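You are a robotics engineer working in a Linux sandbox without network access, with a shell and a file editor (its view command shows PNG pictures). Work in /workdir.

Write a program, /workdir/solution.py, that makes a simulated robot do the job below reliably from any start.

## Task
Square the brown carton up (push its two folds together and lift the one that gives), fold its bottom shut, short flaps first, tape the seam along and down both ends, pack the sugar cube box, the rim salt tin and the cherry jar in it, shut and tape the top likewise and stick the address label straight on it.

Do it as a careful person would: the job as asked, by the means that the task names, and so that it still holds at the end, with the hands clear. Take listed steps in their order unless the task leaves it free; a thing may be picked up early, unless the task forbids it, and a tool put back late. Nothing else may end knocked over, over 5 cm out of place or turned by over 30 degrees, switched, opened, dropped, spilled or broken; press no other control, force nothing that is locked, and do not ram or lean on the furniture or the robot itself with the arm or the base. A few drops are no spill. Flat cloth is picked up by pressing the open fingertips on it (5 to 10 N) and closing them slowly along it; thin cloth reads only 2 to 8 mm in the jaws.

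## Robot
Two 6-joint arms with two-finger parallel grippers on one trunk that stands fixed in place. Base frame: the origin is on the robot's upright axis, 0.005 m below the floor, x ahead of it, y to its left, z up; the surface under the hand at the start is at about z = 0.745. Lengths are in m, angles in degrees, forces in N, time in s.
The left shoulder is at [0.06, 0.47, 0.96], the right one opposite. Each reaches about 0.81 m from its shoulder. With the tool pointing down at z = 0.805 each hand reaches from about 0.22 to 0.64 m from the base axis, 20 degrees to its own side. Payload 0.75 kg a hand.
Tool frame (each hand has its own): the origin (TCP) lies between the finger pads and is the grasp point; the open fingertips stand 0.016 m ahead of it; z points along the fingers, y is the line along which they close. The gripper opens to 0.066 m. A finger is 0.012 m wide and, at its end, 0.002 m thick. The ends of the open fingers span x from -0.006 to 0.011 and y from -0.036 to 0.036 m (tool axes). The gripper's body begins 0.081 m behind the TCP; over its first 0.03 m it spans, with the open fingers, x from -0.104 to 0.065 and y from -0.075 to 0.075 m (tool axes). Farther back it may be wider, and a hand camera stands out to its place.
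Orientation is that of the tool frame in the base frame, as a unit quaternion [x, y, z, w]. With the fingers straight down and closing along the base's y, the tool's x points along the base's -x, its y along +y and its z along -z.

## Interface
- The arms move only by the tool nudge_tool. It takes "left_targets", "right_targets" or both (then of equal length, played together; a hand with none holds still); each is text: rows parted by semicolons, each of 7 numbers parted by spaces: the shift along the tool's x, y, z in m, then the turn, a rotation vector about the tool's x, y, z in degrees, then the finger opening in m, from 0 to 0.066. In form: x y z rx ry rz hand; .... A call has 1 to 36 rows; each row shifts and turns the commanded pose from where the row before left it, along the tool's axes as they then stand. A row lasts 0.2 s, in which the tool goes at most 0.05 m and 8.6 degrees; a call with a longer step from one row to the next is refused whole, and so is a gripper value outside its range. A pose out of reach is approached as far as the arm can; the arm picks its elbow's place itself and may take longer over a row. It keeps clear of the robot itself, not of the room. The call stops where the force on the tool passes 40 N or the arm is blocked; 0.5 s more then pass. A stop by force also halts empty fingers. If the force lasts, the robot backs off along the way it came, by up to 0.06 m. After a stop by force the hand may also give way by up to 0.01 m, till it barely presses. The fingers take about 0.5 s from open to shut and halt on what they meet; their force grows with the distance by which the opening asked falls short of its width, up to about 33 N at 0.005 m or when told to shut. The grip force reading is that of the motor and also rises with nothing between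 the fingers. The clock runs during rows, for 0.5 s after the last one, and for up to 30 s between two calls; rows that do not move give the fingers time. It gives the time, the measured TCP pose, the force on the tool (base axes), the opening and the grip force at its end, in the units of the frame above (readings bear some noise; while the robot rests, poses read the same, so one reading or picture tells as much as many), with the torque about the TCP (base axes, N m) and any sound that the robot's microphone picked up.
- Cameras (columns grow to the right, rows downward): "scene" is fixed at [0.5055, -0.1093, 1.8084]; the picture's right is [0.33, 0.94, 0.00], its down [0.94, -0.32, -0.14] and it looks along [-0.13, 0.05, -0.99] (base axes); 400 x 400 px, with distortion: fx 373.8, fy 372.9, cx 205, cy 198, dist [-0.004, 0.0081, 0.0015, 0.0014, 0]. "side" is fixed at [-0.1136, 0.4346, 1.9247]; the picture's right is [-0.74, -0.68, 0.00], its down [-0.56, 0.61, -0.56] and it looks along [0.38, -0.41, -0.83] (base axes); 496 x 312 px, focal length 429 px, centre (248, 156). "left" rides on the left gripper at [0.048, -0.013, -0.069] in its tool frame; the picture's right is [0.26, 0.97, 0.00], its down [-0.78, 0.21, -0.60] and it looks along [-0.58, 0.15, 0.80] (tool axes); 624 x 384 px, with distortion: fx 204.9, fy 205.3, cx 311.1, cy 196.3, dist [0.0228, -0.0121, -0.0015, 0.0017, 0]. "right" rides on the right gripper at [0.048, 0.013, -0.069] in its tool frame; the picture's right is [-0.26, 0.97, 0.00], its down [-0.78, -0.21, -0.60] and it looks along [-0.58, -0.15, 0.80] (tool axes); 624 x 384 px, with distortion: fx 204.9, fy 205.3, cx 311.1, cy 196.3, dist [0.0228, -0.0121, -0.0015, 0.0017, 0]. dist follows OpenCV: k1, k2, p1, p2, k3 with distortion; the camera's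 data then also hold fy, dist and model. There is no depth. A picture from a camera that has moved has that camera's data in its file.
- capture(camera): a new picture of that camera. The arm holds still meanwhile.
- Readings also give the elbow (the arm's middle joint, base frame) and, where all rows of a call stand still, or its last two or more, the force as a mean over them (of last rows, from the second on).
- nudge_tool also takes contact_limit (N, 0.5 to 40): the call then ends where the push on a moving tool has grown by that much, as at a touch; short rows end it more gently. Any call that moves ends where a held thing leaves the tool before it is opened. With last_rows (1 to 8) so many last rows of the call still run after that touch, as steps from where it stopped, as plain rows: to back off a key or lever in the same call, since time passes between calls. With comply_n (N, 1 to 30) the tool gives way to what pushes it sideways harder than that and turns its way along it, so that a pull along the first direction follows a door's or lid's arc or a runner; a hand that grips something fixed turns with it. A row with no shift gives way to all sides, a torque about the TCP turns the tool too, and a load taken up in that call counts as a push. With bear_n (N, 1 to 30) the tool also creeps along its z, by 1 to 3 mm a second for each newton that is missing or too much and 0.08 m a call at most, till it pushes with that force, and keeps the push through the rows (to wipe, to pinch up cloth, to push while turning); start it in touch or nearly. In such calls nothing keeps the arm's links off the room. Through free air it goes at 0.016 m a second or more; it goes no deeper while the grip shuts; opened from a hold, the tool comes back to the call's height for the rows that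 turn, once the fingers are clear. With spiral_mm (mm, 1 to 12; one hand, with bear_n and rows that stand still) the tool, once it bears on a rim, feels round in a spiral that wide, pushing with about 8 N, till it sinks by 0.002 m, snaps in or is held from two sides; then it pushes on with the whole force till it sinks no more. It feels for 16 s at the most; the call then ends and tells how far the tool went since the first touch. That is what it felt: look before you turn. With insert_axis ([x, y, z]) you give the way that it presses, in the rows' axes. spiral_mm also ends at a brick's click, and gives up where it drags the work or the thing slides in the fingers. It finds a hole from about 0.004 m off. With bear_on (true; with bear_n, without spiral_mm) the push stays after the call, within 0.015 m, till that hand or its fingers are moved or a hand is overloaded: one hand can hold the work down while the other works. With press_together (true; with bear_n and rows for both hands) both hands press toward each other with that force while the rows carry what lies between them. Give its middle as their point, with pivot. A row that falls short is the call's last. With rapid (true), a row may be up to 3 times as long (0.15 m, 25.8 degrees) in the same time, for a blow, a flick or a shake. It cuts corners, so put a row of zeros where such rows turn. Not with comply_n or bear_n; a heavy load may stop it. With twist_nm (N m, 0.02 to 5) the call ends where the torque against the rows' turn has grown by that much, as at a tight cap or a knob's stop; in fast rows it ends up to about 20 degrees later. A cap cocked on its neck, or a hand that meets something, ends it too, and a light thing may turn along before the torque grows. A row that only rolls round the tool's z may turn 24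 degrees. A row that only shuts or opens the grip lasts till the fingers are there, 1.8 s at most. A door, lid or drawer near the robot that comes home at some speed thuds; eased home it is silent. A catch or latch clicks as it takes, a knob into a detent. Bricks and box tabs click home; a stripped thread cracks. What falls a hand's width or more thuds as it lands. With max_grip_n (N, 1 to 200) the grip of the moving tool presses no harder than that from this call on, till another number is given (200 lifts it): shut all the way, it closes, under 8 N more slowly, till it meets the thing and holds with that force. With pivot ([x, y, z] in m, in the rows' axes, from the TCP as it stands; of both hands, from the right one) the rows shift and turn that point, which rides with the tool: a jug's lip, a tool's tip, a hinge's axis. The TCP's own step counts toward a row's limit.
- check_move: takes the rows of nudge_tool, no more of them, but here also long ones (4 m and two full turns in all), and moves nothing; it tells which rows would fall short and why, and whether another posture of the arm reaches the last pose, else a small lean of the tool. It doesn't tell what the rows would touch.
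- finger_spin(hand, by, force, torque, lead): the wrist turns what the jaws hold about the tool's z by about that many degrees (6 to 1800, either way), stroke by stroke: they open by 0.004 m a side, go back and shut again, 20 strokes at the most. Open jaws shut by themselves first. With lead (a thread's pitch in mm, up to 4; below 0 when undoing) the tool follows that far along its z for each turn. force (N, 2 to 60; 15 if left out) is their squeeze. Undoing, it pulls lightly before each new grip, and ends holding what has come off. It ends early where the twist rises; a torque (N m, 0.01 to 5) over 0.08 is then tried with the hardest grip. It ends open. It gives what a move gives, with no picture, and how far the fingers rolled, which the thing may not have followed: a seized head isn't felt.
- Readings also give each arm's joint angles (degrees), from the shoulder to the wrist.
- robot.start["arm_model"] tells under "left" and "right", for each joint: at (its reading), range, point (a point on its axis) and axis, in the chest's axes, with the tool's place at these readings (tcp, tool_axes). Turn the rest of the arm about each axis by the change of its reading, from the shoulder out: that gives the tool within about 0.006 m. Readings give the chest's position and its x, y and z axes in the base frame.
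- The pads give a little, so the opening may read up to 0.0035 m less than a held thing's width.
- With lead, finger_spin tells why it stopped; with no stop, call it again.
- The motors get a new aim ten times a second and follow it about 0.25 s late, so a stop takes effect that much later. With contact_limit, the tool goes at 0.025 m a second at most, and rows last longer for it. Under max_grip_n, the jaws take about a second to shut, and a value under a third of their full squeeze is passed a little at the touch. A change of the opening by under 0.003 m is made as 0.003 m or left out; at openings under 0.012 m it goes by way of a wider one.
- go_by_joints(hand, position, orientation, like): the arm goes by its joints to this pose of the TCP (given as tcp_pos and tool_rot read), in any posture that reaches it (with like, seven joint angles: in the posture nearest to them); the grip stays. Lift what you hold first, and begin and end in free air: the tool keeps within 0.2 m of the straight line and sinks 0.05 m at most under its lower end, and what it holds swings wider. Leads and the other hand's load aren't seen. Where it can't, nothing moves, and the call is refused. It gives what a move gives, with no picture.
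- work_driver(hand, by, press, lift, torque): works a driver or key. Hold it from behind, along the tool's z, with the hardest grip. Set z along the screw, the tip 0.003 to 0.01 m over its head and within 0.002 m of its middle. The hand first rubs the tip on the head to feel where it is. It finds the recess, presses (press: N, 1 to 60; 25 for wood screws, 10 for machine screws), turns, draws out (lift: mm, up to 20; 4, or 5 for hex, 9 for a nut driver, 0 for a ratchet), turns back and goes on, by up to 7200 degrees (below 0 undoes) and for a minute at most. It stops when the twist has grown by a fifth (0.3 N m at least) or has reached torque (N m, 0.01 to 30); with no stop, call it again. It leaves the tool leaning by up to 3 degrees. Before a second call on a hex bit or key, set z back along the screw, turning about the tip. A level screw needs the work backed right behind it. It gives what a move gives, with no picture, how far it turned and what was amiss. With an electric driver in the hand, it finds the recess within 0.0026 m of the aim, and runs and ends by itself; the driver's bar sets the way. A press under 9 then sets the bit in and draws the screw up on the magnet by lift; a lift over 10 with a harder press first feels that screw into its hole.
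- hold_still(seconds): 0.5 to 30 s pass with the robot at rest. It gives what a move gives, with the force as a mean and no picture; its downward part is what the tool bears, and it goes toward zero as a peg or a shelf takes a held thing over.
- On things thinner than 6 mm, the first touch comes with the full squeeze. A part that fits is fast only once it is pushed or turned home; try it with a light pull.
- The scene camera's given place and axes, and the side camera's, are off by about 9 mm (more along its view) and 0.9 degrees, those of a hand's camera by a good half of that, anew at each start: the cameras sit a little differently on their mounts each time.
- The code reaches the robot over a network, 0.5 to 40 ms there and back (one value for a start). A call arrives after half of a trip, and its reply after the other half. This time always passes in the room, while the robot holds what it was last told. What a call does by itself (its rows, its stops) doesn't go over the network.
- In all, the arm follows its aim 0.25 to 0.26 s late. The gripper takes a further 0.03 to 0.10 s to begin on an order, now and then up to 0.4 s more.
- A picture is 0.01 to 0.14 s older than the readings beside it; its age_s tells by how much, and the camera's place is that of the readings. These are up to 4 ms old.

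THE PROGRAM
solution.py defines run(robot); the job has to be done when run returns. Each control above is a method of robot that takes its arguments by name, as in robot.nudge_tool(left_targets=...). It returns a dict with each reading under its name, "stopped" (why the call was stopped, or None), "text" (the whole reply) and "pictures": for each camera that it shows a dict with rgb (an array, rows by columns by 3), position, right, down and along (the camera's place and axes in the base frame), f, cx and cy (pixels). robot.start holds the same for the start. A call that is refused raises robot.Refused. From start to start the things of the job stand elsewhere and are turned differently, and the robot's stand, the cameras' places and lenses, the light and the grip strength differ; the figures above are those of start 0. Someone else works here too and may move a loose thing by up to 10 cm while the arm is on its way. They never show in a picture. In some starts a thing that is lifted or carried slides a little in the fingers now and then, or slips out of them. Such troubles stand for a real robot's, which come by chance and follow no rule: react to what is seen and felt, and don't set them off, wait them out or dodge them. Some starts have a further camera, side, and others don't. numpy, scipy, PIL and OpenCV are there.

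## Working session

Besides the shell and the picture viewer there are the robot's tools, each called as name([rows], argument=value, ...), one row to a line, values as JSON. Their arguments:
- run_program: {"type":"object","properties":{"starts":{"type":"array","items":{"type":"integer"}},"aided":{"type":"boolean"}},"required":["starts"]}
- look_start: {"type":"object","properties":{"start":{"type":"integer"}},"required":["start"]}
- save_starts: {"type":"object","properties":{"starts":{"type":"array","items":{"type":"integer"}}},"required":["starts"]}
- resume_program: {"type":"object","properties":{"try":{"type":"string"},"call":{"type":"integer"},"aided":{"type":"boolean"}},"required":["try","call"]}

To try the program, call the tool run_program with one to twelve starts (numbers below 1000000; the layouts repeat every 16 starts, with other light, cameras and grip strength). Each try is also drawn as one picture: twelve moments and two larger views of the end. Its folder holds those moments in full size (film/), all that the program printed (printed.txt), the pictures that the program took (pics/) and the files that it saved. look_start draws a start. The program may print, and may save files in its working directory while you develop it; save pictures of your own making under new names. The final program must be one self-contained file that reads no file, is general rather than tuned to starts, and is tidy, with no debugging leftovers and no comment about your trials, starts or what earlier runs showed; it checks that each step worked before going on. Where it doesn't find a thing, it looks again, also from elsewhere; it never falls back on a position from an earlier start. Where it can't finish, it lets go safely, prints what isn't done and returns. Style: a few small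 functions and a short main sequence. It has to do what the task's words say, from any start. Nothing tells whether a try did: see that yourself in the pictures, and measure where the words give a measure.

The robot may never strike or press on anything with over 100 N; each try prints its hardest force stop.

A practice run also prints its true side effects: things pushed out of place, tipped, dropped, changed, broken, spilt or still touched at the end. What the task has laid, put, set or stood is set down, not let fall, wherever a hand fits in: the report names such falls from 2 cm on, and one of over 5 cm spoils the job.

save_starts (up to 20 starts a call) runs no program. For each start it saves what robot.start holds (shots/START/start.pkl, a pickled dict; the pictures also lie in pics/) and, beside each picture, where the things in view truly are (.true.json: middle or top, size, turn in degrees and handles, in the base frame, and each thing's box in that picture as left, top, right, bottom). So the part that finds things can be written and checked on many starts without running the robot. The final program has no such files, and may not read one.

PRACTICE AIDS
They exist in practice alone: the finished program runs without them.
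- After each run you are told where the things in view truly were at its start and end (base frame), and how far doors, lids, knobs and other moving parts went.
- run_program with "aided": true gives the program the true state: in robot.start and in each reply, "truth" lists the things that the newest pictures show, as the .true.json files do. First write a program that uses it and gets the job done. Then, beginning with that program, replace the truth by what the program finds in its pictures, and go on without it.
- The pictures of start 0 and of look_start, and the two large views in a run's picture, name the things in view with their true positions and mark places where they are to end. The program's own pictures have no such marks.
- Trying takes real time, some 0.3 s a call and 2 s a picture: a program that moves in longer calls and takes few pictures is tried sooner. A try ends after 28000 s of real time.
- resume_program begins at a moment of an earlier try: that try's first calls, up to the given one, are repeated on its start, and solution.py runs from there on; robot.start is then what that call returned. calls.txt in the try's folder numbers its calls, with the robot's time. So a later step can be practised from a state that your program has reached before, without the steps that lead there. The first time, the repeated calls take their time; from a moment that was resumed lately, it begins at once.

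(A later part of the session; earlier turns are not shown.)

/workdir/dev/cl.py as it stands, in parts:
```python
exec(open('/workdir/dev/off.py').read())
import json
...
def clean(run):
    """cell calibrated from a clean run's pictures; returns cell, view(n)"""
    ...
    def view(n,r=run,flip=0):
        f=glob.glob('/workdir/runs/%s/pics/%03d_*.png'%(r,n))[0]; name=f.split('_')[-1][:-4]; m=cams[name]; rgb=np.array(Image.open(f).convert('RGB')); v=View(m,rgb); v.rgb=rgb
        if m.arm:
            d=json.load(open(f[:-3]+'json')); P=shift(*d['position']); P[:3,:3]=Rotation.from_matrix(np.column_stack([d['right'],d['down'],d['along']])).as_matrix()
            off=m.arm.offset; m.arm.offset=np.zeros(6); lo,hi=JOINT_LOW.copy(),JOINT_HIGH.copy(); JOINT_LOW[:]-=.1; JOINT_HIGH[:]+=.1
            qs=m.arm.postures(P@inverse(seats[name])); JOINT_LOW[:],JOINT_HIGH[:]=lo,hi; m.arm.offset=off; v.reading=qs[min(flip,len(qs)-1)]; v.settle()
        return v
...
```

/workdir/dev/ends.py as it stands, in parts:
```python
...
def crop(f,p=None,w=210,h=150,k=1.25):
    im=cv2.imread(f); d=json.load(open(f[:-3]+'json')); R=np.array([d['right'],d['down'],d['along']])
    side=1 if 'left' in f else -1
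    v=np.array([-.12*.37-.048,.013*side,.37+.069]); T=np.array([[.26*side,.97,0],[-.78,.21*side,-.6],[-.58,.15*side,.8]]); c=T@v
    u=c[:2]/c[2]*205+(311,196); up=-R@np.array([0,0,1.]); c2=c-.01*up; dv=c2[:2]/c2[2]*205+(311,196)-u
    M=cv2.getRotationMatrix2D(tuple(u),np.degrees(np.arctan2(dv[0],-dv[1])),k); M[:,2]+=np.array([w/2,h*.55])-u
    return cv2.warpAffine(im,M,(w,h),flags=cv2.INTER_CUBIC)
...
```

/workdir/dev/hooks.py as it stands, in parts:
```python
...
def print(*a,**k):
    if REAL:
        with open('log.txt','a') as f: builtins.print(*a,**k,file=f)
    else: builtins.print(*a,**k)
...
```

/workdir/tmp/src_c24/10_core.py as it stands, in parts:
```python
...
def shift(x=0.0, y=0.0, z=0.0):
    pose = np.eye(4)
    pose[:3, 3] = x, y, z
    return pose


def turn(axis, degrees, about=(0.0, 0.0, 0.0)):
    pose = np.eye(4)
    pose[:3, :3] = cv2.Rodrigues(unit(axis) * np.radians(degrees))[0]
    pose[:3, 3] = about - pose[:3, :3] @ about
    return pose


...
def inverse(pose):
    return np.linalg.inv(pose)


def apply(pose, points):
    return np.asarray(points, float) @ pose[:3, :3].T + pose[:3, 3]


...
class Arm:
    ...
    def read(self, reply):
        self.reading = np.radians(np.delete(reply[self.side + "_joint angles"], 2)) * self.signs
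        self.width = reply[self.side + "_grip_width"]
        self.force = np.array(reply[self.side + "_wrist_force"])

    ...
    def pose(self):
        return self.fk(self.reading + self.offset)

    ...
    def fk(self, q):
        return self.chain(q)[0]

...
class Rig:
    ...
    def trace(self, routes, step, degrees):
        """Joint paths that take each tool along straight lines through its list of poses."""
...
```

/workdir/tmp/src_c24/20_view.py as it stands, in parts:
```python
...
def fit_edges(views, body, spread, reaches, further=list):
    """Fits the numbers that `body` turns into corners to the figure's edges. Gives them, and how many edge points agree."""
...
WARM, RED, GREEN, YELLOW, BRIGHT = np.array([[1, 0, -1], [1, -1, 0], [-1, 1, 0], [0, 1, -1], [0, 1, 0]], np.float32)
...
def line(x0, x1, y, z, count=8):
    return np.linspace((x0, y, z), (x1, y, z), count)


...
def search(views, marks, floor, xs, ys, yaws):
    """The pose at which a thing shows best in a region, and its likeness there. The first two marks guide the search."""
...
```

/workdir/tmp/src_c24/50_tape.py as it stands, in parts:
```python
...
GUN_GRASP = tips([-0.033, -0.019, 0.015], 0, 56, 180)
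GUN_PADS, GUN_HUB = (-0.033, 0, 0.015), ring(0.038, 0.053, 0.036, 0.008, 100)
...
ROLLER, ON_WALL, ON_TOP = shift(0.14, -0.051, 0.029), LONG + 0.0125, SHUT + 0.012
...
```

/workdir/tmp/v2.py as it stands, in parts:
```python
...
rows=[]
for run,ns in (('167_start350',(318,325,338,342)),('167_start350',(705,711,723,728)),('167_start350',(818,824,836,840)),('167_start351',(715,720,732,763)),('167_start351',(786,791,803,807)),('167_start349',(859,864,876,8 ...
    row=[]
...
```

```bash
cd /workdir && cat > tmp/gt.py <<'E'
import sys,io,contextlib
exec(open('/workdir/dev/cl.py').read())
def fit(c,v):
    v.figure=np.clip((v.tone-v.camera.card)@RED/.5,0,1.1); fits=[]
    P=c.right.fk(v.reading+c.right.offset)
    for rough in (0,15):
        def seat(n): return inverse(GUN_GRASP)@shift(*n[:3])@turn(Y,rough+n[3],GUN_PADS)
        n,h=fit_edges([v],lambda t:apply(P@seat(t),GUN_HUB),np.array([.01,.004,.01,10]),(36,24,14,8,5,4))
        fits.append((h,n[:3]*1e3,rough+n[3],seat(n*(1,0,1,1)),P))
    return max(fits,key=lambda f:f[0])
for run in sys.argv[1:]:
    with contextlib.redirect_stdout(io.StringIO()): c,view=clean(run)
    T=c.carton.pose[2,3]
    P=sorted((int(os.path.basename(f).split('_')[0]),f.split('_')[-1][0:2]) for f in glob.glob('runs/%s/pics/*.png'%run)); k=0
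    for i in range(22,len(P)-5):
        if [p[1] for p in P[i:i+6]]==['sc']+['ri']*5 and k<4:
            k+=1; v=view(P[i+1][0]); dz=apply(c.right.fk(v.reading+c.right.offset),(0,0,.016))[2]-T-.165
            F=[fit(c,view(p[0])) for p in P[i+3:i+6]]; z=[(f[4]@F[0][3]@ROLLER)[2,3]-T for f in F]
            builtins.print(run[-3:],'%4d'%P[i+1][0],'dz %4.1f'%(dz*1e3),'free %5.1f'%(z[0]*1e3),'lag %4.1f %4.1f'%tuple(62.5-1e3*(z[0]-x) for x in z[1:]),*['| h%2d x%3.0f y%2.0f z%3.0f d%3.0f'%(f[0],*f[1],f[2]) for f in F],flush=True)
E
export OMP_NUM_THREADS=1 OPENBLAS_NUM_THREADS=1; (timeout 150 python3 tmp/gt.py 167_start{350,346,347,348,349,352,353} 164_start{334,335,336,337} > tmp/a.txt 2>&1 & timeout 150 python3 tmp/gt.py 167_start{351,354,355,356,357} 164_start{338,340,341,342,343,345} > tmp/b.txt 2>&1; wait); cat tmp/a.txt tmp/b.txt
cat > tmp/v1.py <<'E'
import sys; sys.path.insert(0,'/workdir/dev')
from ends import *
def F(run,n): return glob.glob('/workdir/runs/%s/pics/%03d_*.png'%(run,n))[0]
rows=[]
for run,ns in (('167_start350',(976,983,1088,1095,1200,1207)),('167_start351',(333,340,639,669,897,898))):
    row=[]
    for n in ns:
        im=crop(F(run,n),w=260,h=240,k=1.3); cv2.putText(im,'%s #%d'%(run[-3:],n),(2,12),0,.4,(0,255,0)); row.append(im)
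    rows.append(np.hstack(row))
cv2.imwrite('/workdir/tmp/v1.png',np.vstack(rows))
E
python3 tmp/v1.py
```

```text
350  299 dz  9.6 free  62.8 lag 268.2 214.2 | h41 x  5 y-0 z -4 d 19 | h41 x  5 y-0 z -4 d 19 | h40 x  6 y-1 z -4 d 19
350  699 dz  6.5 free 186.3 lag  5.5  4.0 | h46 x  3 y-1 z -5 d 21 | h44 x  2 y-0 z -5 d 20 | h42 x  2 y-0 z -5 d 20
350  812 dz  6.8 free 186.3 lag  4.1  2.4 | h48 x -2 y-0 z -6 d 21 | h48 x -2 y-0 z -6 d 21 | h46 x -2 y-0 z -6 d 21
350  924 dz  7.5 free 187.8 lag  2.3  2.9 | h52 x -3 y-0 z -8 d 23 | h52 x -3 y-1 z -8 d 23 | h50 x -3 y-1 z -8 d 23
346  301 dz  4.5 free 265.3 lag 11.2  9.8 | h45 x  2 y 1 z -2 d -1 | h44 x  3 y 1 z -2 d -1 | h44 x  3 y 0 z -2 d -1
346  623 dz  9.8 free 183.3 lag  9.0  4.2 | h46 x  3 y-0 z -5 d -1 | h45 x  3 y 0 z -5 d -2 | h45 x  4 y-0 z -5 d -2
347  295 dz  0.3 free  69.7 lag 257.0 211.9 | h39 x  2 y 1 z  1 d 17 | h37 x  6 y 1 z -2 d 18 | h35 x  8 y 1 z -2 d 17
347  633 dz -2.5 free 177.3 lag 14.1  5.4 | h40 x  1 y 1 z  1 d 17 | h38 x  3 y 1 z -0 d 16 | h37 x  3 y 0 z  0 d 15
348  289 dz  3.5 free  61.5 lag 277.8 215.1 | h57 x -0 y 0 z -1 d 19 | h51 x -0 y 0 z -1 d 19 | h51 x  2 y-0 z -2 d 18
348  622 dz  6.0 free 182.4 lag 10.0  5.9 | h59 x -3 y 0 z -6 d 22 | h60 x -1 y 0 z -7 d 21 | h66 x -1 y-1 z -7 d 21
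349  420 dz  0.3 free  62.2 lag 263.2 214.4 | h48 x  2 y-1 z  0 d 18 | h47 x  2 y-1 z  0 d 18 | h46 x  4 y 0 z -0 d 16
349  853 dz  1.6 free 180.4 lag 11.8  2.8 | h41 x  3 y-0 z -2 d  2 | h41 x  3 y-0 z -1 d  1 | h40 x  4 y-1 z -2 d  1
352  388 dz  2.4 free  88.2 lag 234.3 189.3 | h54 x  0 y 0 z  3 d 10 | h59 x  0 y 0 z  3 d 17 | h57 x  2 y 0 z  2 d 15
352  843 dz -0.3 free 180.8 lag 10.0  4.1 | h57 x  2 y 0 z  1 d 17 | h58 x  3 y 1 z  1 d 16 | h57 x  4 y 0 z  1 d 16
353  264 dz -0.1 free 120.6 lag 202.7 153.2 | h25 x  5 y 1 z -0 d -0 | h26 x  4 y 1 z -0 d -0 | h25 x  5 y 0 z  0 d -1
353  618 dz -3.8 free 179.2 lag 10.9  4.4 | h33 x  1 y 0 z  0 d 18 | h32 x  3 y-0 z -0 d 16 | h31 x  4 y-0 z -1 d 16
334  299 dz  4.4 free  66.5 lag 260.4 212.7 | h49 x  3 y 0 z -0 d 18 | h43 x  7 y-0 z -1 d 18 | h45 x  8 y 0 z -2 d 17
334  661 dz  0.8 free 178.3 lag 12.7  5.8 | h48 x  2 y-0 z  1 d 18 | h46 x  4 y 1 z  0 d 16 | h45 x  4 y-0 z  0 d 16
335  314 dz -1.4 free 265.1 lag 11.0 10.4 | h39 x  2 y 0 z  2 d 17 | h36 x  4 y 1 z  1 d 15 | h36 x  4 y 1 z  1 d 15
335  726 dz  0.6 free 179.2 lag 12.3  5.9 | h35 x  5 y 0 z  2 d 16 | h32 x  7 y 0 z  2 d 15 | h32 x  7 y-0 z  1 d 14
336  413 dz  3.7 free  78.1 lag 249.0 198.3 | h41 x  1 y 1 z  0 d 14 | h43 x  1 y 1 z  0 d 18 | h42 x  2 y 1 z -0 d 17
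336  860 dz -2.0 free 180.7 lag 10.1 10.2 | h42 x  2 y 1 z  1 d 17 | h40 x  3 y 1 z  1 d 16 | h40 x  3 y 1 z  1 d 16
337  251 dz  1.0 free 120.5 lag 203.8 152.5 | h33 x  2 y 1 z  1 d -0 | h33 x  2 y 1 z  1 d -0 | h33 x  1 y 1 z  2 d -0
337  653 dz -4.0 free 176.9 lag 12.4  5.7 | h33 x  4 y 0 z  1 d  6 | h32 x  5 y 1 z  1 d  4 | h31 x  5 y 1 z  1 d  4
351  278 dz  1.7 free 265.7 lag 10.6  9.8 | h59 x -1 y 0 z -0 d 19 | h57 x  1 y-0 z -1 d 18 | h57 x  1 y-0 z -1 d 18
351  709 dz -1.3 free 178.3 lag 10.1 64.2 | h52 x  2 y-0 z  3 d 17 | h22 x-14 y 2 z  5 d 10 | h13 x -7 y 5 z 18 d  8
351  780 dz -4.3 free 176.4 lag  8.5 11.8 | h52 x  1 y-0 z  3 d 17 | h48 x  4 y 8 z -0 d 10 | h41 x  4 y 1 z  4 d  3
351  922 dz -5.2 free 174.7 lag 13.5 -13.8 | h47 x  3 y-0 z  4 d 15 | h23 x-13 y 3 z  8 d 10 | h27 x  4 y 0 z 15 d-23
354  250 dz -0.3 free 263.5 lag 12.7 12.1 | h52 x  1 y 0 z  1 d 17 | h51 x  1 y 1 z  1 d 16 | h51 x  1 y 1 z  1 d 16
354  618 dz -3.4 free 176.7 lag 15.6 15.2 | h45 x  3 y 0 z  5 d 15 | h43 x  4 y 0 z  5 d 13 | h43 x  4 y 0 z  5 d 13
355  248 dz  5.6 free 125.0 lag 203.8 150.1 | h36 x  6 y 1 z -2 d -1 | h36 x  6 y 1 z -1 d -0 | h36 x  6 y 1 z -1 d -1
355  632 dz  1.6 free 185.2 lag  6.4  2.8 | h40 x  4 y 1 z -4 d  1 | h38 x  6 y 1 z -4 d -0 | h38 x  6 y 1 z -4 d -1
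356  306 dz -1.9 free 257.5 lag 19.2 13.0 | h33 x  8 y-1 z -0 d 18 | h30 x 10 y-2 z -1 d 17 | h29 x 11 y-2 z -1 d 16
356  690 dz -2.2 free 178.4 lag 13.5  5.6 | h41 x -0 y-1 z  1 d 18 | h39 x  2 y-1 z  0 d 17 | h38 x  2 y-1 z  0 d 16
357  253 dz  1.5 free 262.1 lag 12.2  5.3 | h32 x -1 y-0 z -0 d  1 | h31 x -0 y-0 z  0 d  1 | h30 x -0 y-1 z  0 d  1
357  613 dz -0.4 free 178.5 lag 12.2  3.7 | h24 x  6 y-1 z  3 d 15 | h22 x  7 y-0 z  3 d 14 | h21 x  8 y-1 z  2 d 13
338  251 dz  3.4 free 267.5 lag 10.3  9.2 | h55 x -1 y-0 z -0 d 19 | h54 x  1 y-0 z -1 d 18 | h54 x  1 y-1 z -1 d 18
338  600 dz  1.8 free 183.5 lag  9.8  9.6 | h52 x -0 y-1 z  1 d 18 | h50 x  2 y-0 z  0 d 17 | h50 x  2 y-0 z  0 d 17
340  303 dz -0.9 free 264.1 lag 11.7 11.6 | h48 x  1 y 0 z -1 d 18 | h47 x  3 y 0 z -2 d 16 | h47 x  3 y 0 z -2 d 16
340  646 dz -2.2 free 177.3 lag 14.8  8.1 | h47 x  2 y 0 z  1 d 17 | h46 x  4 y-0 z  1 d 16 | h45 x  4 y-1 z  1 d 14
341  326 dz  2.8 free 263.2 lag 11.6  9.9 | h65 x  1 y 0 z -2 d 19 | h63 x  3 y 1 z -3 d 18 | h65 x  3 y 1 z -3 d 18
341  718 dz  0.2 free 176.0 lag 14.6  7.5 | h63 x  1 y 1 z -2 d 19 | h64 x  3 y 0 z -3 d 18 | h64 x  3 y-0 z -3 d 18
342  317 dz  3.5 free  69.5 lag 254.7 206.4 | h54 x  0 y-0 z  2 d 18 | h54 x  1 y-0 z  1 d 18 | h51 x  2 y 0 z  0 d 16
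342  658 dz -3.6 free 176.9 lag 14.8 14.2 | h50 x  2 y-0 z  3 d 17 | h48 x  4 y 0 z  2 d 15 | h45 x  4 y 0 z  2 d 13
343  333 dz  1.7 free  64.7 lag 260.7 210.0 | h49 x  4 y 1 z -1 d 18 | h49 x  4 y 1 z -1 d 18 | h47 x  6 y 1 z -1 d 17
343  712 dz -3.5 free 176.8 lag 13.7  7.1 | h47 x  4 y 1 z  1 d 17 | h44 x  6 y 1 z  0 d 15 | h42 x  7 y 1 z  0 d 13
345  289 dz  5.3 free  57.5 lag 273.1 217.4 | h57 x  2 y 0 z -5 d 20 | h50 x  2 y 0 z -5 d 20 | h51 x  4 y 1 z -5 d 20
345  696 dz -2.3 free 177.3 lag 12.8  6.4 | h40 x  9 y 1 z  1 d 16 | h37 x 12 y 1 z  0 d 15 | h36 x 11 y 0 z  1 d 14
```

View /workdir/tmp/v1.png

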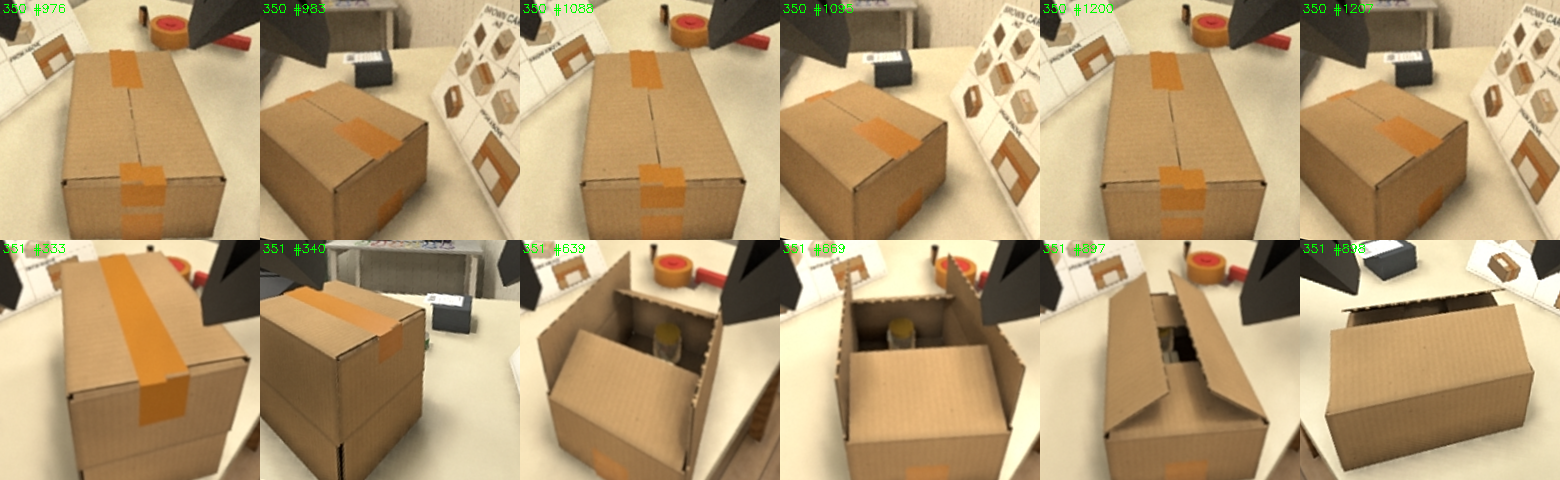

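```bash
cd /workdir && for r in 153 154 155; do echo == $r; grep -E "rigid|gun  hits|tail" runs/${r}_start310/log.txt | sed 's/  */ /g; s/\. / /g; s/\.\]/]/g; s/ sk 0//' | cut -c1-150; done; grep -n "touch_table" src/*.py; grep -n "def put_back" -A24 src/*.py | cut -d- -f3-; grep -n "def let_go" -A22 src/*.py | cut -d- -f3-; sed -n 1,50p src/30_plan.py; grep -n "def feel" -A18 src/28_cell.py | cut -d- -f2-
```

```text
== 153
#882 gun hits 48 believed [ 6 -0 26] -13.6 true [ 8 -4 31] in -0.9 out -13.4 w 21.9
#888 gun hits 45 believed [ 9 -0 25] -13.4 true [ 3 -2 26] in -1.4 out -13.8 w 21.9
#892 [0.16 0.12 100] rigid [161 -4 115] 100 true [161 -4 120] 101.0 out -1 lag [-0 -3 -5] w21.9 elbow 94
#894 [0.155 0.012 118] rigid [155 -1 7] 118 true [155 -2 14] 119.4 out -1 lag [-0 -1 -5] w21.9 elbow 100
#896 [0.137 0.012 118] rigid [137 -0 8] 118 true [138 -0 14] 119.4 out -1 lag [ 1 0 -4] w21.9 elbow 103
#898 [0.137 0.012 118 -2] rigid [133 -1 11] 120 true [134 3 18] 121.1 out -2 lag [ 5 -1 -4] w21.9 elbow 102
#900 [0.137 0.012 118 -4.5] rigid [125 -4 17] 123 true [137 6 13] 119.0 out -3 lag [ 6 -1 -3] w22.7 elbow 101
#902 [0.137 0.012 118 -4.5] sk 2 rigid [124 -4 18] 123 true [136 8 14] 119.3 out -2 lag [ 6 -1 -3] w22.8 elbow 99 RIP
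#904 [0.137 0.012 118 -4.5] sk 4 rigid [124 -4 19] 123 true [136 11 14] 119.3 out -2 lag [ 7 -1 -2] w23.0 elbow 97
#906 [0.137 0.012 118 -4.5] sk 6 rigid [120 -6 18] 123 true [133 1 12] 118.7 out 3 lag [ 2 -0 -3] w22.9 elbow 95
#908 [0.137 0.012 118 -4.5] rigid [120 -4 16] 123 true [135 -7 10] 119.1 out 2 lag [ 4 -1 -6] w23.0 elbow 101
#910 [0.137 0.012 118 -4.5] sk -2 rigid [120 -4 16] 124 true [135 -11 11] 119.3 out 2 lag [ 4 -1 -6] w23.0 elbow 103
#912 [0.137 0.012 118 -4.5] sk -4 rigid [121 -2 16] 123 true [134 -12 11] 119.5 out 1 lag [ 4 -1 -6] w23.0 elbow 105
#914 [0.137 0.012 118 -4.5] sk -6 rigid [120 -2 16] 123 true [135 -14 10] 119.0 out 0 lag [ 4 -1 -6] w23.0 elbow 107
#916 [0.137 0.028 118] rigid [137 -0 23] 118 true [143 -0 23] 117.2 out -1 lag [ 1 -1 -5] w22.1 elbow 102
#918 [0.137 0.028 118 -4.5] rigid [124 -3 32] 123 true [136 6 26] 118.9 out -2 lag [ 6 -1 -5] w22.8 elbow 100
#920 [0.137 0.028 112 -4.5] rigid [121 -4 31] 117 true [135 6 25] 113.0 out -3 lag [ 5 -1 -5] w23.1 elbow 103
#922 [0.137 0.028 106 -4.5] rigid [119 -5 32] 112 true [135 4 26] 107.1 out -2 lag [ 5 -1 -3] w23.1 elbow 105
#924 [0.137 0.028 124 -4.5] rigid [122 -4 34] 129 true [137 -0 23] 123.6 out -1 lag [ 4 -2 -4] w23.1 elbow 97
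#926 [0.137 0.028 130 -4.5] rigid [123 -3 34] 134 true [136 0 23] 129.3 out -0 lag [ 3 0 -4] w23.1 elbow 94
#928 [0.137 0.028 130] rigid [136 0 22] 130 true [143 1 18] 128.0 out -1 lag [ 0 -1 -7] w22.4 elbow 95
#930 [0.137 0.044 118] rigid [138 2 40] 118 true [145 2 37] 116.3 out -1 lag [ 1 2 -4] w22.2 elbow 100
#932 [0.137 0.044 118 -4.5] rigid [125 -2 49] 123 true [136 8 42] 119.3 out -3 lag [ 8 0 -4] w22.9 elbow 98
#934 [0.137 0.044 118 -6] rigid [116 -5 52] 125 true [136 -0 38] 118.2 out -0 lag [ 6 -1 -5] w23.5 elbow 98
#936 [0.137 0.044 118 -7.5] rigid [112 -6 57] 127 true [135 -3 40] 118.3 out 1 lag [ 7 -0 -3] w23.9 elbow 97
#938 [0.137 0.044 118 -9] rigid [104 -10 61] 129 true [131 -15 41] 119.2 out 5 lag [ 6 -1 -4] w24.2 elbow 96
#940 [0.137 0.0705 110 -3] rigid [121 -1 71] 115 true [131 2 66] 111.8 out -1 lag [ 1 1 -6] w22.3 elbow 99
#942 [0.095 0.0705 84 0 -6] rigid [112 0 54] 81 true [136 -5 53] 75.7 out 1 lag [ 8 -0 -4] w22.8 elbow 115 RIP,
#944 [0.06 0.0705 80 0 -6] rigid [82 4 64] 76 true [120 -8 68] 66.5 out 2 lag [ 8 -0 5] w25.2 elbow 115
#947 gun hits 21 believed [-7 -0 35] -8.4 true [ 4 12 29] in 9.7 out -10.2 w 25.2
#955 [-0.122 0.0705 80 0 -6] rigid [-116 3 56] 79 true [-110 -99 53] 78.2 out 31 lag [ 2 2 -2] w21.6 elbow 110 SNAP
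#958 gun hits 29 believed [ 6 -0 48] 21.1 true [-3 1 58] in -0.8 out 25.3 w 21.6
#960 [-0.122 0.0705 78] rigid [-121 1 66] 78 true [-126 -22 70] 81.1 out 5 lag [ 2 0 -4] w21.7 elbow 127
#962 [-0.13 0.0705 45] rigid [-129 2 65] 45 true [-138 -25 60] 49.7 out 6 lag [ 2 1 -5] w22.0 elbow 109
#964 [-0.141 0.064 25] rigid [-142 3 61] 25 true [-146 -24 53] 29.2 out 6 lag [ 0 2 -2] w21.9 elbow 97
#966 [-0.142 0.04 22] rigid [-141 2 34] 23 true [-145 -24 27] 26.5 out 6 lag [ 2 2 -4] w21.9 elbow 96
#968 [-0.137 0.04 22 2] rigid [-134 2 33] 22 true [-139 -26 25] 26.7 out 6 lag [-1 1 -5] w21.9 elbow 98
#970 [-0.137 0.04 22 4.5] rigid [-131 3 34] 22 true [-140 -28 18] 29.1 out 7 lag [-2 0 -4] w22.6 elbow 99
#972 [-0.137 0.04 18 4.5] rigid [-131 3 34] 19 true [-140 -30 18] 25.5 out 7 lag [-2 1 -3] w22.6 elbow 97
#974 [-0.137 0.04 14 4.5] rigid [-132 4 33] 15 true [-138 -30 16] 21.7 out 7 lag [-2 1 -3] w22.6 elbow 95
#976 [-0.137 0.04 10 4.5] rigid [-132 4 34] 11 true [-139 -32 15] 18.0 out 8 lag [-3 1 -2] w22.8 elbow 93
#978 [-0.142 0.04 10] rigid [-141 2 34] 10 true [-148 -34 16] 17.3 out 9 lag [ 1 2 -4] w22.8 elbow 90
== 154
#882 gun hits 48 believed [ 6 -0 26] -13.5 true [ 8 -3 30] in -0.9 out -13.5 w 21.9
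#888 gun hits 48 believed [ 6 -0 26] -13.5 true [-1 -2 25] in -1.0 out -14.5 w 21.9
#893 [0.137 -0.012 118 -3] rigid [131 -3 -11] 121 true [136 2 -9] 120.1 out -2 lag [ 6 -1 -3] w22.1 elbow 104
#895 [0.137 -0.012 118 -4.5] rigid [125 -4 -6] 123 true [136 5 -10] 119.3 out -3 lag [ 7 -2 -3] w22.7 elbow 103 RIP
#897 [0.137 -0.02 118 -4.5] rigid [125 -4 -14] 123 true [136 2 -18] 119.3 out -2 lag [ 7 -2 -2] w22.7 elbow 103 RIP
#899 [0.142 -0.012 118] rigid [141 -0 -16] 118 true [143 -1 -13] 118.4 out -1 lag [-0 -1 -4] w21.9 elbow 104
#901 [0.142 0.008 130] rigid [144 0 6] 130 true [147 -0 8] 130.0 out -1 lag [ 2 -0 -2] w21.9 elbow 95
#903 [0.137 0.008 130 -3] rigid [132 -2 9] 132 true [136 3 13] 132.4 out -2 lag [ 6 -2 -3] w22.0 elbow 96
#905 [0.137 0.008 130 -4.5] rigid [129 -4 14] 134 true [136 3 11] 131.4 out -2 lag [ 7 -3 -2] w22.6 elbow 95 SNAP
#907 [0.137 0.008 130 -6] rigid [126 -2 17] 135 true [137 5 8] 130.4 out -2 lag [ 9 -2 -1] w23.1 elbow 95
#909 [0.142 0.008 130] rigid [141 -1 3] 130 true [147 -1 1] 128.7 out -1 lag [-0 -1 -5] w22.3 elbow 95
#911 [0.142 0.03 138] rigid [142 0 27] 138 true [147 1 25] 136.5 out -1 lag [-0 -0 -3] w22.2 elbow 89
#913 [0.137 0.03 138 -3] rigid [131 -1 30] 140 true [136 2 29] 138.4 out -1 lag [ 3 -0 -4] w22.2 elbow 90
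#915 [0.137 0.03 138 -4.5] rigid [128 -1 33] 141 true [137 4 26] 137.5 out -2 lag [ 4 -1 -3] w22.7 elbow 90 RIP
#917 [0.137 0.03 138 -6] rigid [125 -2 37] 142 true [136 6 24] 136.5 out -2 lag [ 5 -1 -2] w23.4 elbow 90
#919 [0.142 0.03 138] rigid [142 0 25] 138 true [150 -2 17] 134.7 out -0 lag [ 0 -1 -6] w22.7 elbow 89
#921 [0.147 0.05 118] rigid [145 -0 45] 118 true [152 1 41] 116.6 out -1 lag [-1 -0 -6] w22.3 elbow 98
#923 [0.137 0.05 118 -4.5] TAP rigid [122 -5 54] 123 true [136 3 45] 118.3 out -2 lag [ 5 -3 -5] w23.1 elbow 98
#925 [0.147 0.05 118] rigid [146 -1 45] 118 true [153 -0 40] 116.1 out -1 lag [-0 -0 -5] w22.3 elbow 98
#929 gun hits 44 believed [13 -0 23] -13.4 true [ 6 -0 25] in -1.1 out -14.1 w 21.9
#931 [0.11 0.0705 80 0 0] rigid [109 1 68] 80 true [108 -0 74] 81.2 out -1 lag [-1 0 -2] w21.9 elbow 112
#933 [0.09 0.0705 80 0 -1] rigid [91 0 65] 80 true [88 -2 71] 81.5 out -1 lag [ 1 -0 -3] w21.9 elbow 113
#935 [0.07 0.0705 80 0 -2] rigid [71 3 66] 80 true [70 -1 70] 80.9 out -1 lag [ 0 0 -0] w21.9 elbow 114
#937 [0.05 0.0705 80 0 -3] rigid [56 4 66] 79 true [55 0 71] 79.7 out -1 lag [2 0 1] w21.9 elbow 114 SNAP
#944 [0.03 0.0705 80 0 -4] rigid [36 4 65] 79 true [35 -3 71] 79.8 out 0 lag [2 1 3] w21.9 elbow 114 RIP
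#946 [0.01 0.0705 80 0 -5] rigid [15 7 65] 79 true [15 -2 70] 80.0 out 0 lag [2 2 4] w21.9 elbow 113 RIP
#948 [-0.122 0.0705 80 0 -5] rigid [-119 8 65] 79 true [-119 -2 70] 80.0 out 0 lag [1 3 4] w21.9 elbow 103 RIP,
#951 gun hits 43 believed [13 -0 25] -11.1 true [ 6 0 29] in -0.6 out -11.8 w 21.9
#954 [-0.142 0.054 15] rigid [-144 -2 52] 16 true [-146 -5 48] 17.9 out 1 lag [-1 -0 1] w21.9 elbow 50
#956 [-0.137 0.054 15 3] rigid [-132 2 56] 13 true [-139 -12 44] 17.8 out 3 lag [-4 -1 -2] w22.4 elbow 54 RIP
#958 [-0.137 0.054 15 4.5] rigid [-130 2 60] 13 true [-141 -21 40] 19.7 out 5 lag [-5 -1 0] w22.9 elbow 55
#960 [-0.137 0.054 15 6] rigid [-127 2 63] 12 true [-141 -28 37] 20.9 out 7 lag [-7 -2 1] w23.4 elbow 56
#962 [-0.147 0.054 15] rigid [-150 1 52] 16 true [-166 -25 29] 24.7 out 7 lag [-2 0 1] w23.4 elbow 47
== 155
#884 gun hits 51 believed [ 3 -0 26] -13.6 true [ 4 -3 31] in -0.6 out -13.8 w 21.9
#907 rigid [121 -5 -1] 124 true [136 4 -8] 118.8 out -2 lag [ 7 -2 -4] w23.4 tz -0.50
#934 gun hits 60 believed [ 2 -0 24] -16.9 true [ 4 -3 29] in -0.4 out -17.2 w 21.9
#957 rigid [120 -5 20] 124 true [135 3 5] 118.3 out -2 lag [ 7 -2 -5] w23.8 tz -0.70
#984 gun hits 76 believed [-0 -0 22] -20.6 true [ 1 -3 27] in -0.9 out -20.5 w 21.8
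#1007 rigid [121 -6 44] 125 true [135 2 38] 120.7 out -2 lag [11 -2 -3] w23.1 tz -0.67
#1034 gun hits 62 believed [ 4 -0 22] -17.7 true [ 5 -3 27] in -0.7 out -17.6 w 21.9
#1057 rigid [119 -2 66] 141 true [124 2 70] 141.2 out -1 lag [ 3 0 -1] w21.9 tz -0.07
src/28_cell.py:74:    def touch_table(self, arm):
src/30_plan.py:51:    def touch_table(self, arm):
src/40_carton.py:44:        rig.touch_table(arm)
src/28_cell.py:39:    def put_back(self, arm):
        """Sets a hand's load down where it was taken."""
        path = arm.climb(arm.taken, arm.fk(arm.taken)[2, 3] + 0.105)
        if apart(arm.aim, arm.fk(arm.taken))[0] > 0.12:
            self.descend({arm: path[-1]})
        self.swing({arm: arm.taken}, 0.6)
        arm.load = NO_LOAD
        self.jaws(arm, min(arm.width + 0.024, OPEN))
        self.play({arm: path})

    def let_go(self, *arms):
        """Frees hands after a step that went wrong, as far as they can move."""
        for arm in arms:
            arm.push = np.zeros(3)
            with contextlib.suppress(Failed):
                if arm.load is not NO_LOAD and not arm.lost_load:
                    self.put_back(arm)
                arm.load = NO_LOAD
                self.jaws(arm, min(arm.width + 0.02, OPEN))
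                self.move({arm: [shift(z=0.01) @ arm.aim @ shift(z=-0.03)]})
            with contextlib.suppress(Failed):
                self.park(arm)

    def feel(self, steps, count, give, free=np.inf):
        """Moves hands on by small steps until they lag by `give` more than in free air. Gives their lag in free air."""
src/28_cell.py:49:    def let_go(self, *arms):
        """Frees hands after a step that went wrong, as far as they can move."""
        for arm in arms:
            arm.push = np.zeros(3)
            with contextlib.suppress(Failed):
                if arm.load is not NO_LOAD and not arm.lost_load:
                    self.put_back(arm)
                arm.load = NO_LOAD
                self.jaws(arm, min(arm.width + 0.02, OPEN))
                self.move({arm: [shift(z=0.01) @ arm.aim @ shift(z=-0.03)]})
            with contextlib.suppress(Failed):
                self.park(arm)

    def feel(self, steps, count, give, free=np.inf):
        """Moves hands on by small steps until they lag by `give` more than in free air. Gives their lag in free air."""
        def lag():
            return sum(arm.lag @ unit(step) for arm, step in steps.items())

        for _ in range(count):
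            if lag() > free + give:
                return free
            self.move({arm: [shift(*step) @ arm.aim] for arm, step in steps.items()})
            free = min(free, lag())


# ---------------------------------------------------------------- planning

AMPLE = 0.015
ROBOT_BASE = [(-0.3, -0.8, 0.78), (0.186, 0.8, 0.846)]


class Rehearsal(Rig):
    """Goes through motions in thought and keeps the least room that they leave. Fails where that gets too small."""

    def __init__(self, cell, things, least):
        self.arms = self.left, self.right = [copy.copy(arm) for arm in cell.arms]
        self.cell, self.things, self.least, self.room = cell, things, least, AMPLE
        solids = [(np.eye(4), np.array(ROBOT_BASE))] + [(thing.pose, box) for thing in things for box in thing.boxes]
        self.frames = np.array([inverse(pose @ shift(*box.mean(0))) for pose, box in solids])
        self.halves = np.array([np.diff(box, axis=0) / 2 for _, box in solids])

    def leave(self, room):
        self.room = min(self.room, room + self.cell.daring)
        require(self.room > self.least, "there is no room")

    def also(self, motion, options, things=None):
        """Counts the room that a separate motion has at best."""
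        self.leave(rehearse(self.cell, motion, options, self.things if things is None else things, self.least)[1])

    def fill(self, points, radii=0.0):
        out = np.abs(points @ self.frames[:, :3, :3].transpose(0, 2, 1) + self.frames[:, None, :3, 3]) - self.halves
        self.leave(np.min(np.linalg.norm(np.maximum(out, 0), axis=2) + np.minimum(out.max(2), 0) - radii))

    def avoid(self, arm, thing):
        other, balls = Rehearsal(self.cell, [thing], self.least), arm.balls(arm.q)
        other.fill(balls[:, :3], balls[:, 3])
        self.leave(other.room)

    def stand(self, points):
        self.leave(min(cv2.pointPolygonTest(self.cell.table, (x, y), True) for x, y, _ in points) - 0.005)

    def look(self, *arms):
        return []

    def confirm(self, arm, thing):
        pass

    def holds(self, arm, low, high, name):
        pass

    def feel(self, steps, count, give, free=None):
        self.move({arm: [shift(*count / 3 * step) @ arm.aim] for arm, step in steps.items()})

62:    def feel(self, steps, count, give, free=np.inf):
        """Moves hands on by small steps until they lag by `give` more than in free air. Gives their lag in free air."""
        def lag():
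            return sum(arm.lag @ unit(step) for arm, step in steps.items())

        for _ in range(count):
            if lag() > free + give:
                return free
            self.move({arm: [shift(*step) @ arm.aim] for arm, step in steps.items()})
            free = min(free, lag())
        raise Failed("the fingers met nothing")

    def touch_table(self, arm):
        """Corrects an arm's height by touching the table."""
        lever = np.linalg.norm((arm.aim[:3, 3] - arm.shoulder)[:2])
        self.feel({arm: -0.004 * lever * Z}, 20, 0.001 + 0.015 * lever ** 2)
        corners = apply(arm.pose, grid((-0.006, 0.006), (-arm.grip / 2, arm.grip / 2), [0.016]))
        error = corners[:, 2].min() - self.carton.pose[2, 3]
        require(error < 0.006, "the fingers do not get down to the table")
```

```bash
cd /workdir; sed -n 30,62p src/40_carton.py; for r in runs/152_start* runs/150_start* runs/151_start*; do [ -f $r/trace.txt ] || continue; echo "$r $(grep -o 'touch [lr] [-0-9.]*' $r/log.txt | tr '\n' ' ')"; done | head -30; grep -n -B3 -A22 " take_gun" runs/152_start311/trace.txt | sed 's/  */ /g' | sed -n 1,30p | cut -c1-110
```

```text
def meet_folds(rig, flat, gap, swivel, dip=77, lean=0):
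    """Sets the left fingers down at a gap from the flat carton's left fold and pushes it nearly there.

    Gives the pose in which it would touch them."""
    left, right = rig.arms
    left.grip, right.grip = 0.03 - 0.0008 * lean, OPEN
    stops = [at_left_fold(flat @ shift(y=gap), dip, z, lean) for z in (0.03, 0.012, 0)]
    meets = [astride_fold(flat @ shift(0, y, z), 2, 0, swivel)
             for y, z in ((-0.014, 0.025), (-0.014, 0.006), (-0.014, 0), (gap - 0.009, 0))]
    rig.enter({left: stops, right: meets})
    rig.move({left: stops[1:2], right: meets[1:2]}, step=0.007)
    for arm in rig.arms:
        rig.touch_table(arm)
    rig.move({right: meets[2:]}, step=0.007)
    return flat @ shift(y=gap)


def slide_flat(rig, flat, end, gap, lean, dip, x):
    """Slides the flat carton over the table, held lightly by its folds."""
    left, right = rig.arms
    rig.fill(apply(flat.pose @ shift(y=gap - 0.009 - AMPLE), flat.points[flat.points[:, 1] > 0]))
    for share in (0.5, 1):
        rig.fill(apply(between(flat.pose, end, share), 0.92 * flat.points))
    start, end = meet_folds(rig, flat.pose @ shift(x), gap, 0, dip, lean), end @ shift(x)
    rig.feel({left: -1e-6 * start[:3, 1], right: 0.002 * start[:3, 1]}, 14, 0.003)
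    rig.move({left: [at_left_fold(end, 77, 0.0015)], right: [end @ inverse(start) @ right.aim]}, step=0.005, degrees=2)
    rig.move({right: [astride_fold(end, 4, -0.015, 0)]}, step=0.006)


def lift_fold(rig, flat):
    """Pushes the flat carton's folds together, ever harder, and lifts the right one till it gives. Gives the effort."""
runs/152_start307 touch l 0.4 touch r 1.0 
runs/152_start308 touch l 2.5 touch r 0.3 touch l 0.0 touch r -0.3 
runs/152_start309 touch l 0.8 touch r 3.2 
runs/152_start310 touch l 3.1 touch r 3.8 touch l 0.1 touch r 0.3 
runs/152_start311 touch l 0.6 touch r 2.5 touch l -0.0 touch r -1.4 touch l 0.2 touch r 0.1 
runs/152_start312 touch l 2.4 touch r 1.3 touch l -1.3 touch r 0.4 
runs/152_start314 touch l -1.2 touch r 0.4 touch l 0.0 touch r -0.2 
runs/152_start315 touch l 1.3 touch r 0.8 touch l -1.2 touch r 1.0 
runs/152_start317 touch l -0.3 touch r 0.7 touch l 1.2 touch r -0.7 
runs/152_start319 touch l -0.3 touch r 0.6 touch l -0.3 touch r 1.2 
runs/152_start320 touch l 2.8 touch r 1.7 touch l 1.0 touch r -0.1 
runs/152_start321 touch l 1.4 touch r -0.5 touch l -0.9 touch r -0.1 
runs/150_start288 
runs/151_start288 
262-360 rise r[ 399 -470 1161] e[-3.5 0.5 0.8] f[ 3 2 -2] w44.7
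263-361 swing r[ 313 -664 1154] e[-3.7 1.7 -2.7] f[ 8 -6 7] w44.7
264-362 descend r[ 322 -673 907] e[-1.7 -0.6 -5.7] f[-8 9 0] w44.7
265:365 take_gun r[ 351 -682 758] e[-0.9 2.7 -4.9] f[-6 7 9] w44.7
266-366 settle r[ 351 -685 757] e[-1.4 2.1 -5.7] f[-7 9 7] w44.7
267-367 jaws r[ 351 -686 757] e[-1.8 1.5 -5.7] f[-8 8 7] w22.0
268:368 take_gun r[ 351 -683 848] e[-0.4 1.5 -4.4] f[ 3 -1 -7] w21.8
269-372 rise r[ 342 -674 1156] e[-1.1 2.2 -3.9] f[ 2 1 -6] w21.8
270-373 swing r[ 557 -324 1174] e[-0.6 -0.2 -3.9] f[-20 -1 -15] w21.8
271-374 descend r[ 557 -324 1174] e[-0.6 -0.2 -3.9] f[-20 0 -15] w21.8
272-378 run_tape r[ 580 -344 1035] e[ 0. -2.3 -5.6] f[25 -3 -5] w21.8
273-380 bear l[ 328 -132 952] e[-0.1 -1.4 2.6] f[-3 6 16] w65.6 r[ 580 -344 1035] e[ 0. -2.3 -5.6] f[25 -3 -4]
274-381 bear l[ 328 -132 953] e[-0.2 -1.5 2.6] f[-3 7 21] w65.6 r[ 580 -344 1035] e[ 0. -2.3 -5.6] f[25 -3 -5]
275-383 run_tape r[ 431 -219 1138] e[-1.1 -2.1 10.6] f[14 5 9] w21.8
276-386 bear l[ 328 -132 952] e[ 0.2 -1.2 2.5] f[-2 6 14] w65.6 r[ 431 -219 1138] e[-1.7 -1.8 10.8] f[13 5 9] 
277-387 bear l[ 329 -132 953] e[ 0.5 -1.3 2.7] f[ 5 -7 7] w65.6 r[ 431 -219 1138] e[-1.7 -1.8 10.8] f[13 5 8] 
278-388 run_tape l[ 398 -105 952] e[ 1.9 -0.4 3.7] f[ 2 -3 5] w0.0 r[ 431 -219 1138] e[-1.7 -1.8 10.8] f[12 4 
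279-390 bear l[ 398 -105 951] e[ 2.1 -0.6 3.3] f[ 5 -6 15] w0.0 r[ 431 -219 1138] e[-1.7 -1.8 10.8] f[11 5 8] 
280-391 bear l[ 399 -104 950] e[2.5 0.3 2.2] f[-1 1 23] w0.0 r[ 430 -219 1137] e[-2.3 -1.3 10. ] f[12 5 8] w21
281-396 run_tape r[ 292 -97 1128] e[-1.1 3. -0.3] f[-4 -9 -8] w21.8
282-403 run_tape r[162 10 994] e[-3.6 2.9 0.4] f[-3 5 2] w21.8
283-407 run_tape r[ 221 11 1051] e[-1. 1.7 -2.8] f[ 0 -17 -7] w21.8
284-409 run_tape r[ 424 -210 1185] e[-0.5 0.9 -4.4] f[-14 -5 -15] w21.8
285-411 bear l[ 399 -104 951] e[2.8 0.8 3.2] f[-4 6 13] w0.0 r[ 424 -210 1185] e[-0.5 0.9 -4.4] f[-12 -5 -16] 
286-412 bear l[ 399 -104 952] e[3.1 0.6 3.8] f[ 2 -3 6] w0.0 r[ 424 -211 1185] e[-0. 0.3 -4.4] f[-13 -6 -15] w
287-413 run_tape l[391 -80 991] e[ 1.3 0.5 -3.3] f[ 11 -16 -4] w0.0 r[ 424 -211 1185] e[-0. 0.3 -4.4] f[-12 -5
288-415 rise r[ 424 -211 1185] e[-0. 0.3 -4.4] f[-12 -5 -15] w21.8
289-417 swing r[ 338 -677 1155] e[-3.2 0.2 -4.8] f[11 -7 1] w21.8
290-418 descend r[ 344 -683 858] e[-5.6 2. -6.4] f[-10 7 1] w21.8
--
```

```bash
cd /workdir && cat > tmp/tr.py <<'E'
import glob,re,numpy as np
def E(l):
    m=re.search(r'r\[([^\]]*)\] e\[([^\]]*)\] f\[[^\]]*\] w([\d.]+)',l); return '%5.1f%5.1f%5.1f'%tuple(map(float,m.group(2).split())) if m else '?'
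for r in sorted(glob.glob('runs/152_start*'))+sorted(glob.glob('runs/149_start*')):
    try: L=open(r+'/trace.txt').read().split('\n')
    except: continue
    t=sum(map(float,re.findall(r'touch r ([-\d.]+)',open(r+'/log.txt').read()))); N=[(l.split()+['',''])[1] for l in L]
    for i in range(len(L)-30):
        if N[i:i+4]==['take_gun','settle','jaws','take_gun']:
            R=[j for j in range(i,i+30) if N[j]=='run_tape']
            if len(R)>4: print(r[-3:],'%4s'%L[i].split()[0],'t%4.1f'%t,'|',E(L[i+1]),'|',E(L[i+3])[10:],'| onto',E(L[R[0]]),'| top',E(L[R[1]]))
E
python3 tmp/tr.py; grep -n "^SAG\|^STIFF\|^FRICTION\|SAG, \|SAG =" src/10_core.py; grep -n "settle(" src/*.py
```

```text
307  245 t 1.0 |   0.1  3.0 -0.4 |   3.2 | onto   3.6  0.3  1.6 | top   0.7 -1.3 11.5
307  646 t 1.0 |   5.3  2.2  0.8 |   1.3 | onto   6.3  1.2  0.3 | top   4.9  0.5 10.8
308  274 t 0.0 |   1.6  2.3 -1.7 |  -1.6 | onto   2.5 -2.2 -2.2 | top   2.1 -2.4 12.9
308  637 t 0.0 |   0.6  0.6 -1.9 |  -2.0 | onto   1.5 -1.6 -1.4 | top   0.8 -2.1 11.6
309  236 t 3.2 |   1.3  1.9  2.5 |  -1.8 | onto   0.6  0.5 -0.7 | top   0.1  0.4  9.1
309  599 t 3.2 |  -0.3  1.3  0.6 |  -5.6 | onto   0.3  0.0 -6.0 | top  -0.3  2.2 10.6
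310  303 t 4.1 |   1.2  1.2 -1.9 |   0.9 | onto   0.6  0.3 -2.7 | top  -0.8 -1.6 10.1
310  429 t 4.1 |   0.5  4.9 -2.6 |  -0.5 | onto   0.5  3.3 -1.7 | top  -2.1  0.8 10.6
310  876 t 4.1 |  -1.3  0.7 -6.6 |  -4.5 | onto   1.0 -0.9 -6.4 | top   1.4 -2.1  9.8
310 1157 t 4.1 |  -4.6  1.6 -5.9 |  -5.3 | onto  -1.9 -0.9 -6.1 | top  -0.2 -0.3  9.9
311  365 t 1.2 |  -1.4  2.1 -5.7 |  -4.4 | onto   0.0 -2.3 -5.6 | top  -1.1 -2.1 10.6
311  681 t 1.2 |  -4.2  2.4 -3.0 |   0.4 | onto  -3.2 -2.0 -0.7 | top  -2.2  0.6 10.1
312  298 t 1.7 |   1.2 -1.3 -1.4 |  -2.9 | onto   1.1 -0.6 -3.3 | top   0.4 -2.4 10.3
314  273 t 0.2 |   0.6  0.4  0.5 |  -1.7 | onto   2.1 -0.7 -3.3 | top  -0.0 -1.3 11.9
314  733 t 0.2 |   0.2  0.7 -1.7 |  -3.7 | onto   1.6 -2.3 -5.5 | top   2.3 -0.6 11.3
315  289 t 1.8 |  -2.6 -0.8 -3.3 |  -0.7 | onto   1.2 -3.6 -2.1 | top   0.8 -3.4 11.1
315  690 t 1.8 |   0.1  0.5 -7.9 |  -6.9 | onto   1.3 -4.9 -5.8 | top   2.8 -3.6  9.2
317  279 t 0.0 |   1.7  1.3 -2.8 |   0.2 | onto   3.8  0.4 -2.4 | top   3.7 -1.6 13.1
317  894 t 0.0 |  -1.2  0.2  0.8 |   0.5 | onto   0.5 -1.2 -0.8 | top   1.6  0.7 11.3
319  294 t 1.8 |  -0.3  0.8 -4.5 |  -4.2 | onto   0.6 -0.9 -5.4 | top  -1.8 -1.2  9.8
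319  679 t 1.8 |  -0.2  0.5 -2.6 |  -3.2 | onto  -0.4 -1.2 -4.6 | top  -0.8  0.4  9.1
320  423 t 1.6 |   0.5  0.9 -3.5 |  -1.8 | onto   1.5 -2.1 -3.2 | top   0.6 -3.5 11.2
321  271 t-0.6 |   2.8  0.9 -2.0 |  -2.6 | onto   2.1 -0.5 -3.4 | top   2.2 -1.1 12.1
321  689 t-0.6 |  -0.0  0.3 -0.4 |   0.2 | onto   0.5 -4.3 -0.9 | top   0.7 -1.5 18.0
145:FRICTION = np.radians([0.17, 1.12, 0.55, 0.2, 0.25, 0.2])
146:SAG = np.radians([0, 0.2, 0.125, 0.8, 0.45, 0])
147:STIFFNESS = np.array([160.0, 230.0, 400.0, 72.0, 110.0, 20.0])
src/10_core.py:422:    def settle(self, arm):
src/20_view.py:30:        self.settle()
src/20_view.py:32:    def settle(self):
src/25_eyes.py:48:            view.settle()
src/50_tape.py:72:    rig.settle(right)
src/60_pack.py:55:    rig.settle(arm)
```

```bash
cd /workdir && cat > tmp/tr2.py <<'E'
import glob,re,numpy as np,pickle
exec(open('dev/off.py').read())
import matplotlib; matplotlib.use('Agg'); import matplotlib.pyplot as plt
E
cat > tmp/tr2.py <<'E'
import glob,re,numpy as np,cv2
ims=[]
for k in (307,310,311,315,309,317):
    r='runs/152_start%d'%k; L=open(r+'/trace.txt').read().split('\n'); row=[]
    for s in 'rl':
        im=np.full((200,800,3),255,np.uint8); cv2.line(im,(0,100),(800,100),(0,0,0)); cv2.putText(im,'%d %s'%(k,s),(2,14),0,.5,(0,0,0))
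        for y in (50,150): cv2.line(im,(0,y),(800,y),(200,200,200))
        for l in open(r+'/calls.txt'):
            if 'go_by' in l: x=int(int(l.split()[0])*.8); cv2.line(im,(x,0),(x,200),(0,200,200))
        for l in L:
            w=l.split()
            m=re.search(s+r'\[([^\]]*)\] e\[([^\]]*)\]',l)
            if m and w[1] in('rise','swing','descend','park'):
                for v,c in zip(map(float,m.group(2).split()),((0,0,255),(0,160,0),(255,0,0))): cv2.circle(im,(int(int(w[0])*.8),int(100-10*v)),1,c,-1)
        row.append(im)
    ims.append(np.hstack(row))
cv2.imwrite('tmp/v1.png',np.vstack(ims))
E
python3 tmp/tr2.py; sed -n 1,38p src/28_cell.py; grep -n "^def perform" -A12 src/30_plan.py
```

```text
class Cell(Rig):
    """The robot with its cameras and what it knows of its table."""

    def __init__(self, robot):
        super().__init__(robot)
        self.cameras = {arm: Camera(arm.side if arm else "scene", robot.start, arm) for arm in (*self.arms, None)}
        self.things = known_things()
        self.carton = self.things.pop("flat")
        self.table = self.gun_home = self.views = None
        self.daring = 0.0

    def besides(self, *things):
        return [thing for thing in (self.carton, *self.things.values()) if thing not in things]

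    def leave(self, room):
        """Tells a rehearsal of a margin."""

    def fill(self, points, radii=0.0):
        """Tells a rehearsal that something will pass through these points."""

    def avoid(self, arm, thing):
        """Tells a rehearsal that a hand should now be clear of a thing which it touches at other times."""

    def stand(self, points):
        """Tells a rehearsal that these points need the table under them."""

    def holds(self, arm, low, high, name):
        require(low < arm.width < high, "the hand does not hold the " + name)

    def descend(self, goals, height=CLEAR):
        """Takes each arm to its joint angles from above. A load goes no higher than it must, lest it fall far."""
        for arm, q in goals.items():
            if arm.load is not NO_LOAD and same_bend(arm.q, q):
                height = carrying_height(self, arm, q)
        super().descend(goals, height)

102:def perform(cell, motion, options, things, least=-0.004):
103-    option = choose(cell, motion, options, things, least)
104-    motion(cell, *option)
105-    return option
106-
107-
108-def carrying_height(cell, arm, q):
109-    """The least height at which a hand can swing its load to a posture, well clear of everything."""
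110-    def swing_at(rig, height):
111-        ends = [arm.climb(end, height)[-1] for end in (arm.q, q)]
112-        balls = np.vstack([arm.balls(posture) for posture in np.linspace(*ends, 30)])
113-        rig.fill(balls[:, :3], balls[:, 3] + 0.02)
114-
```

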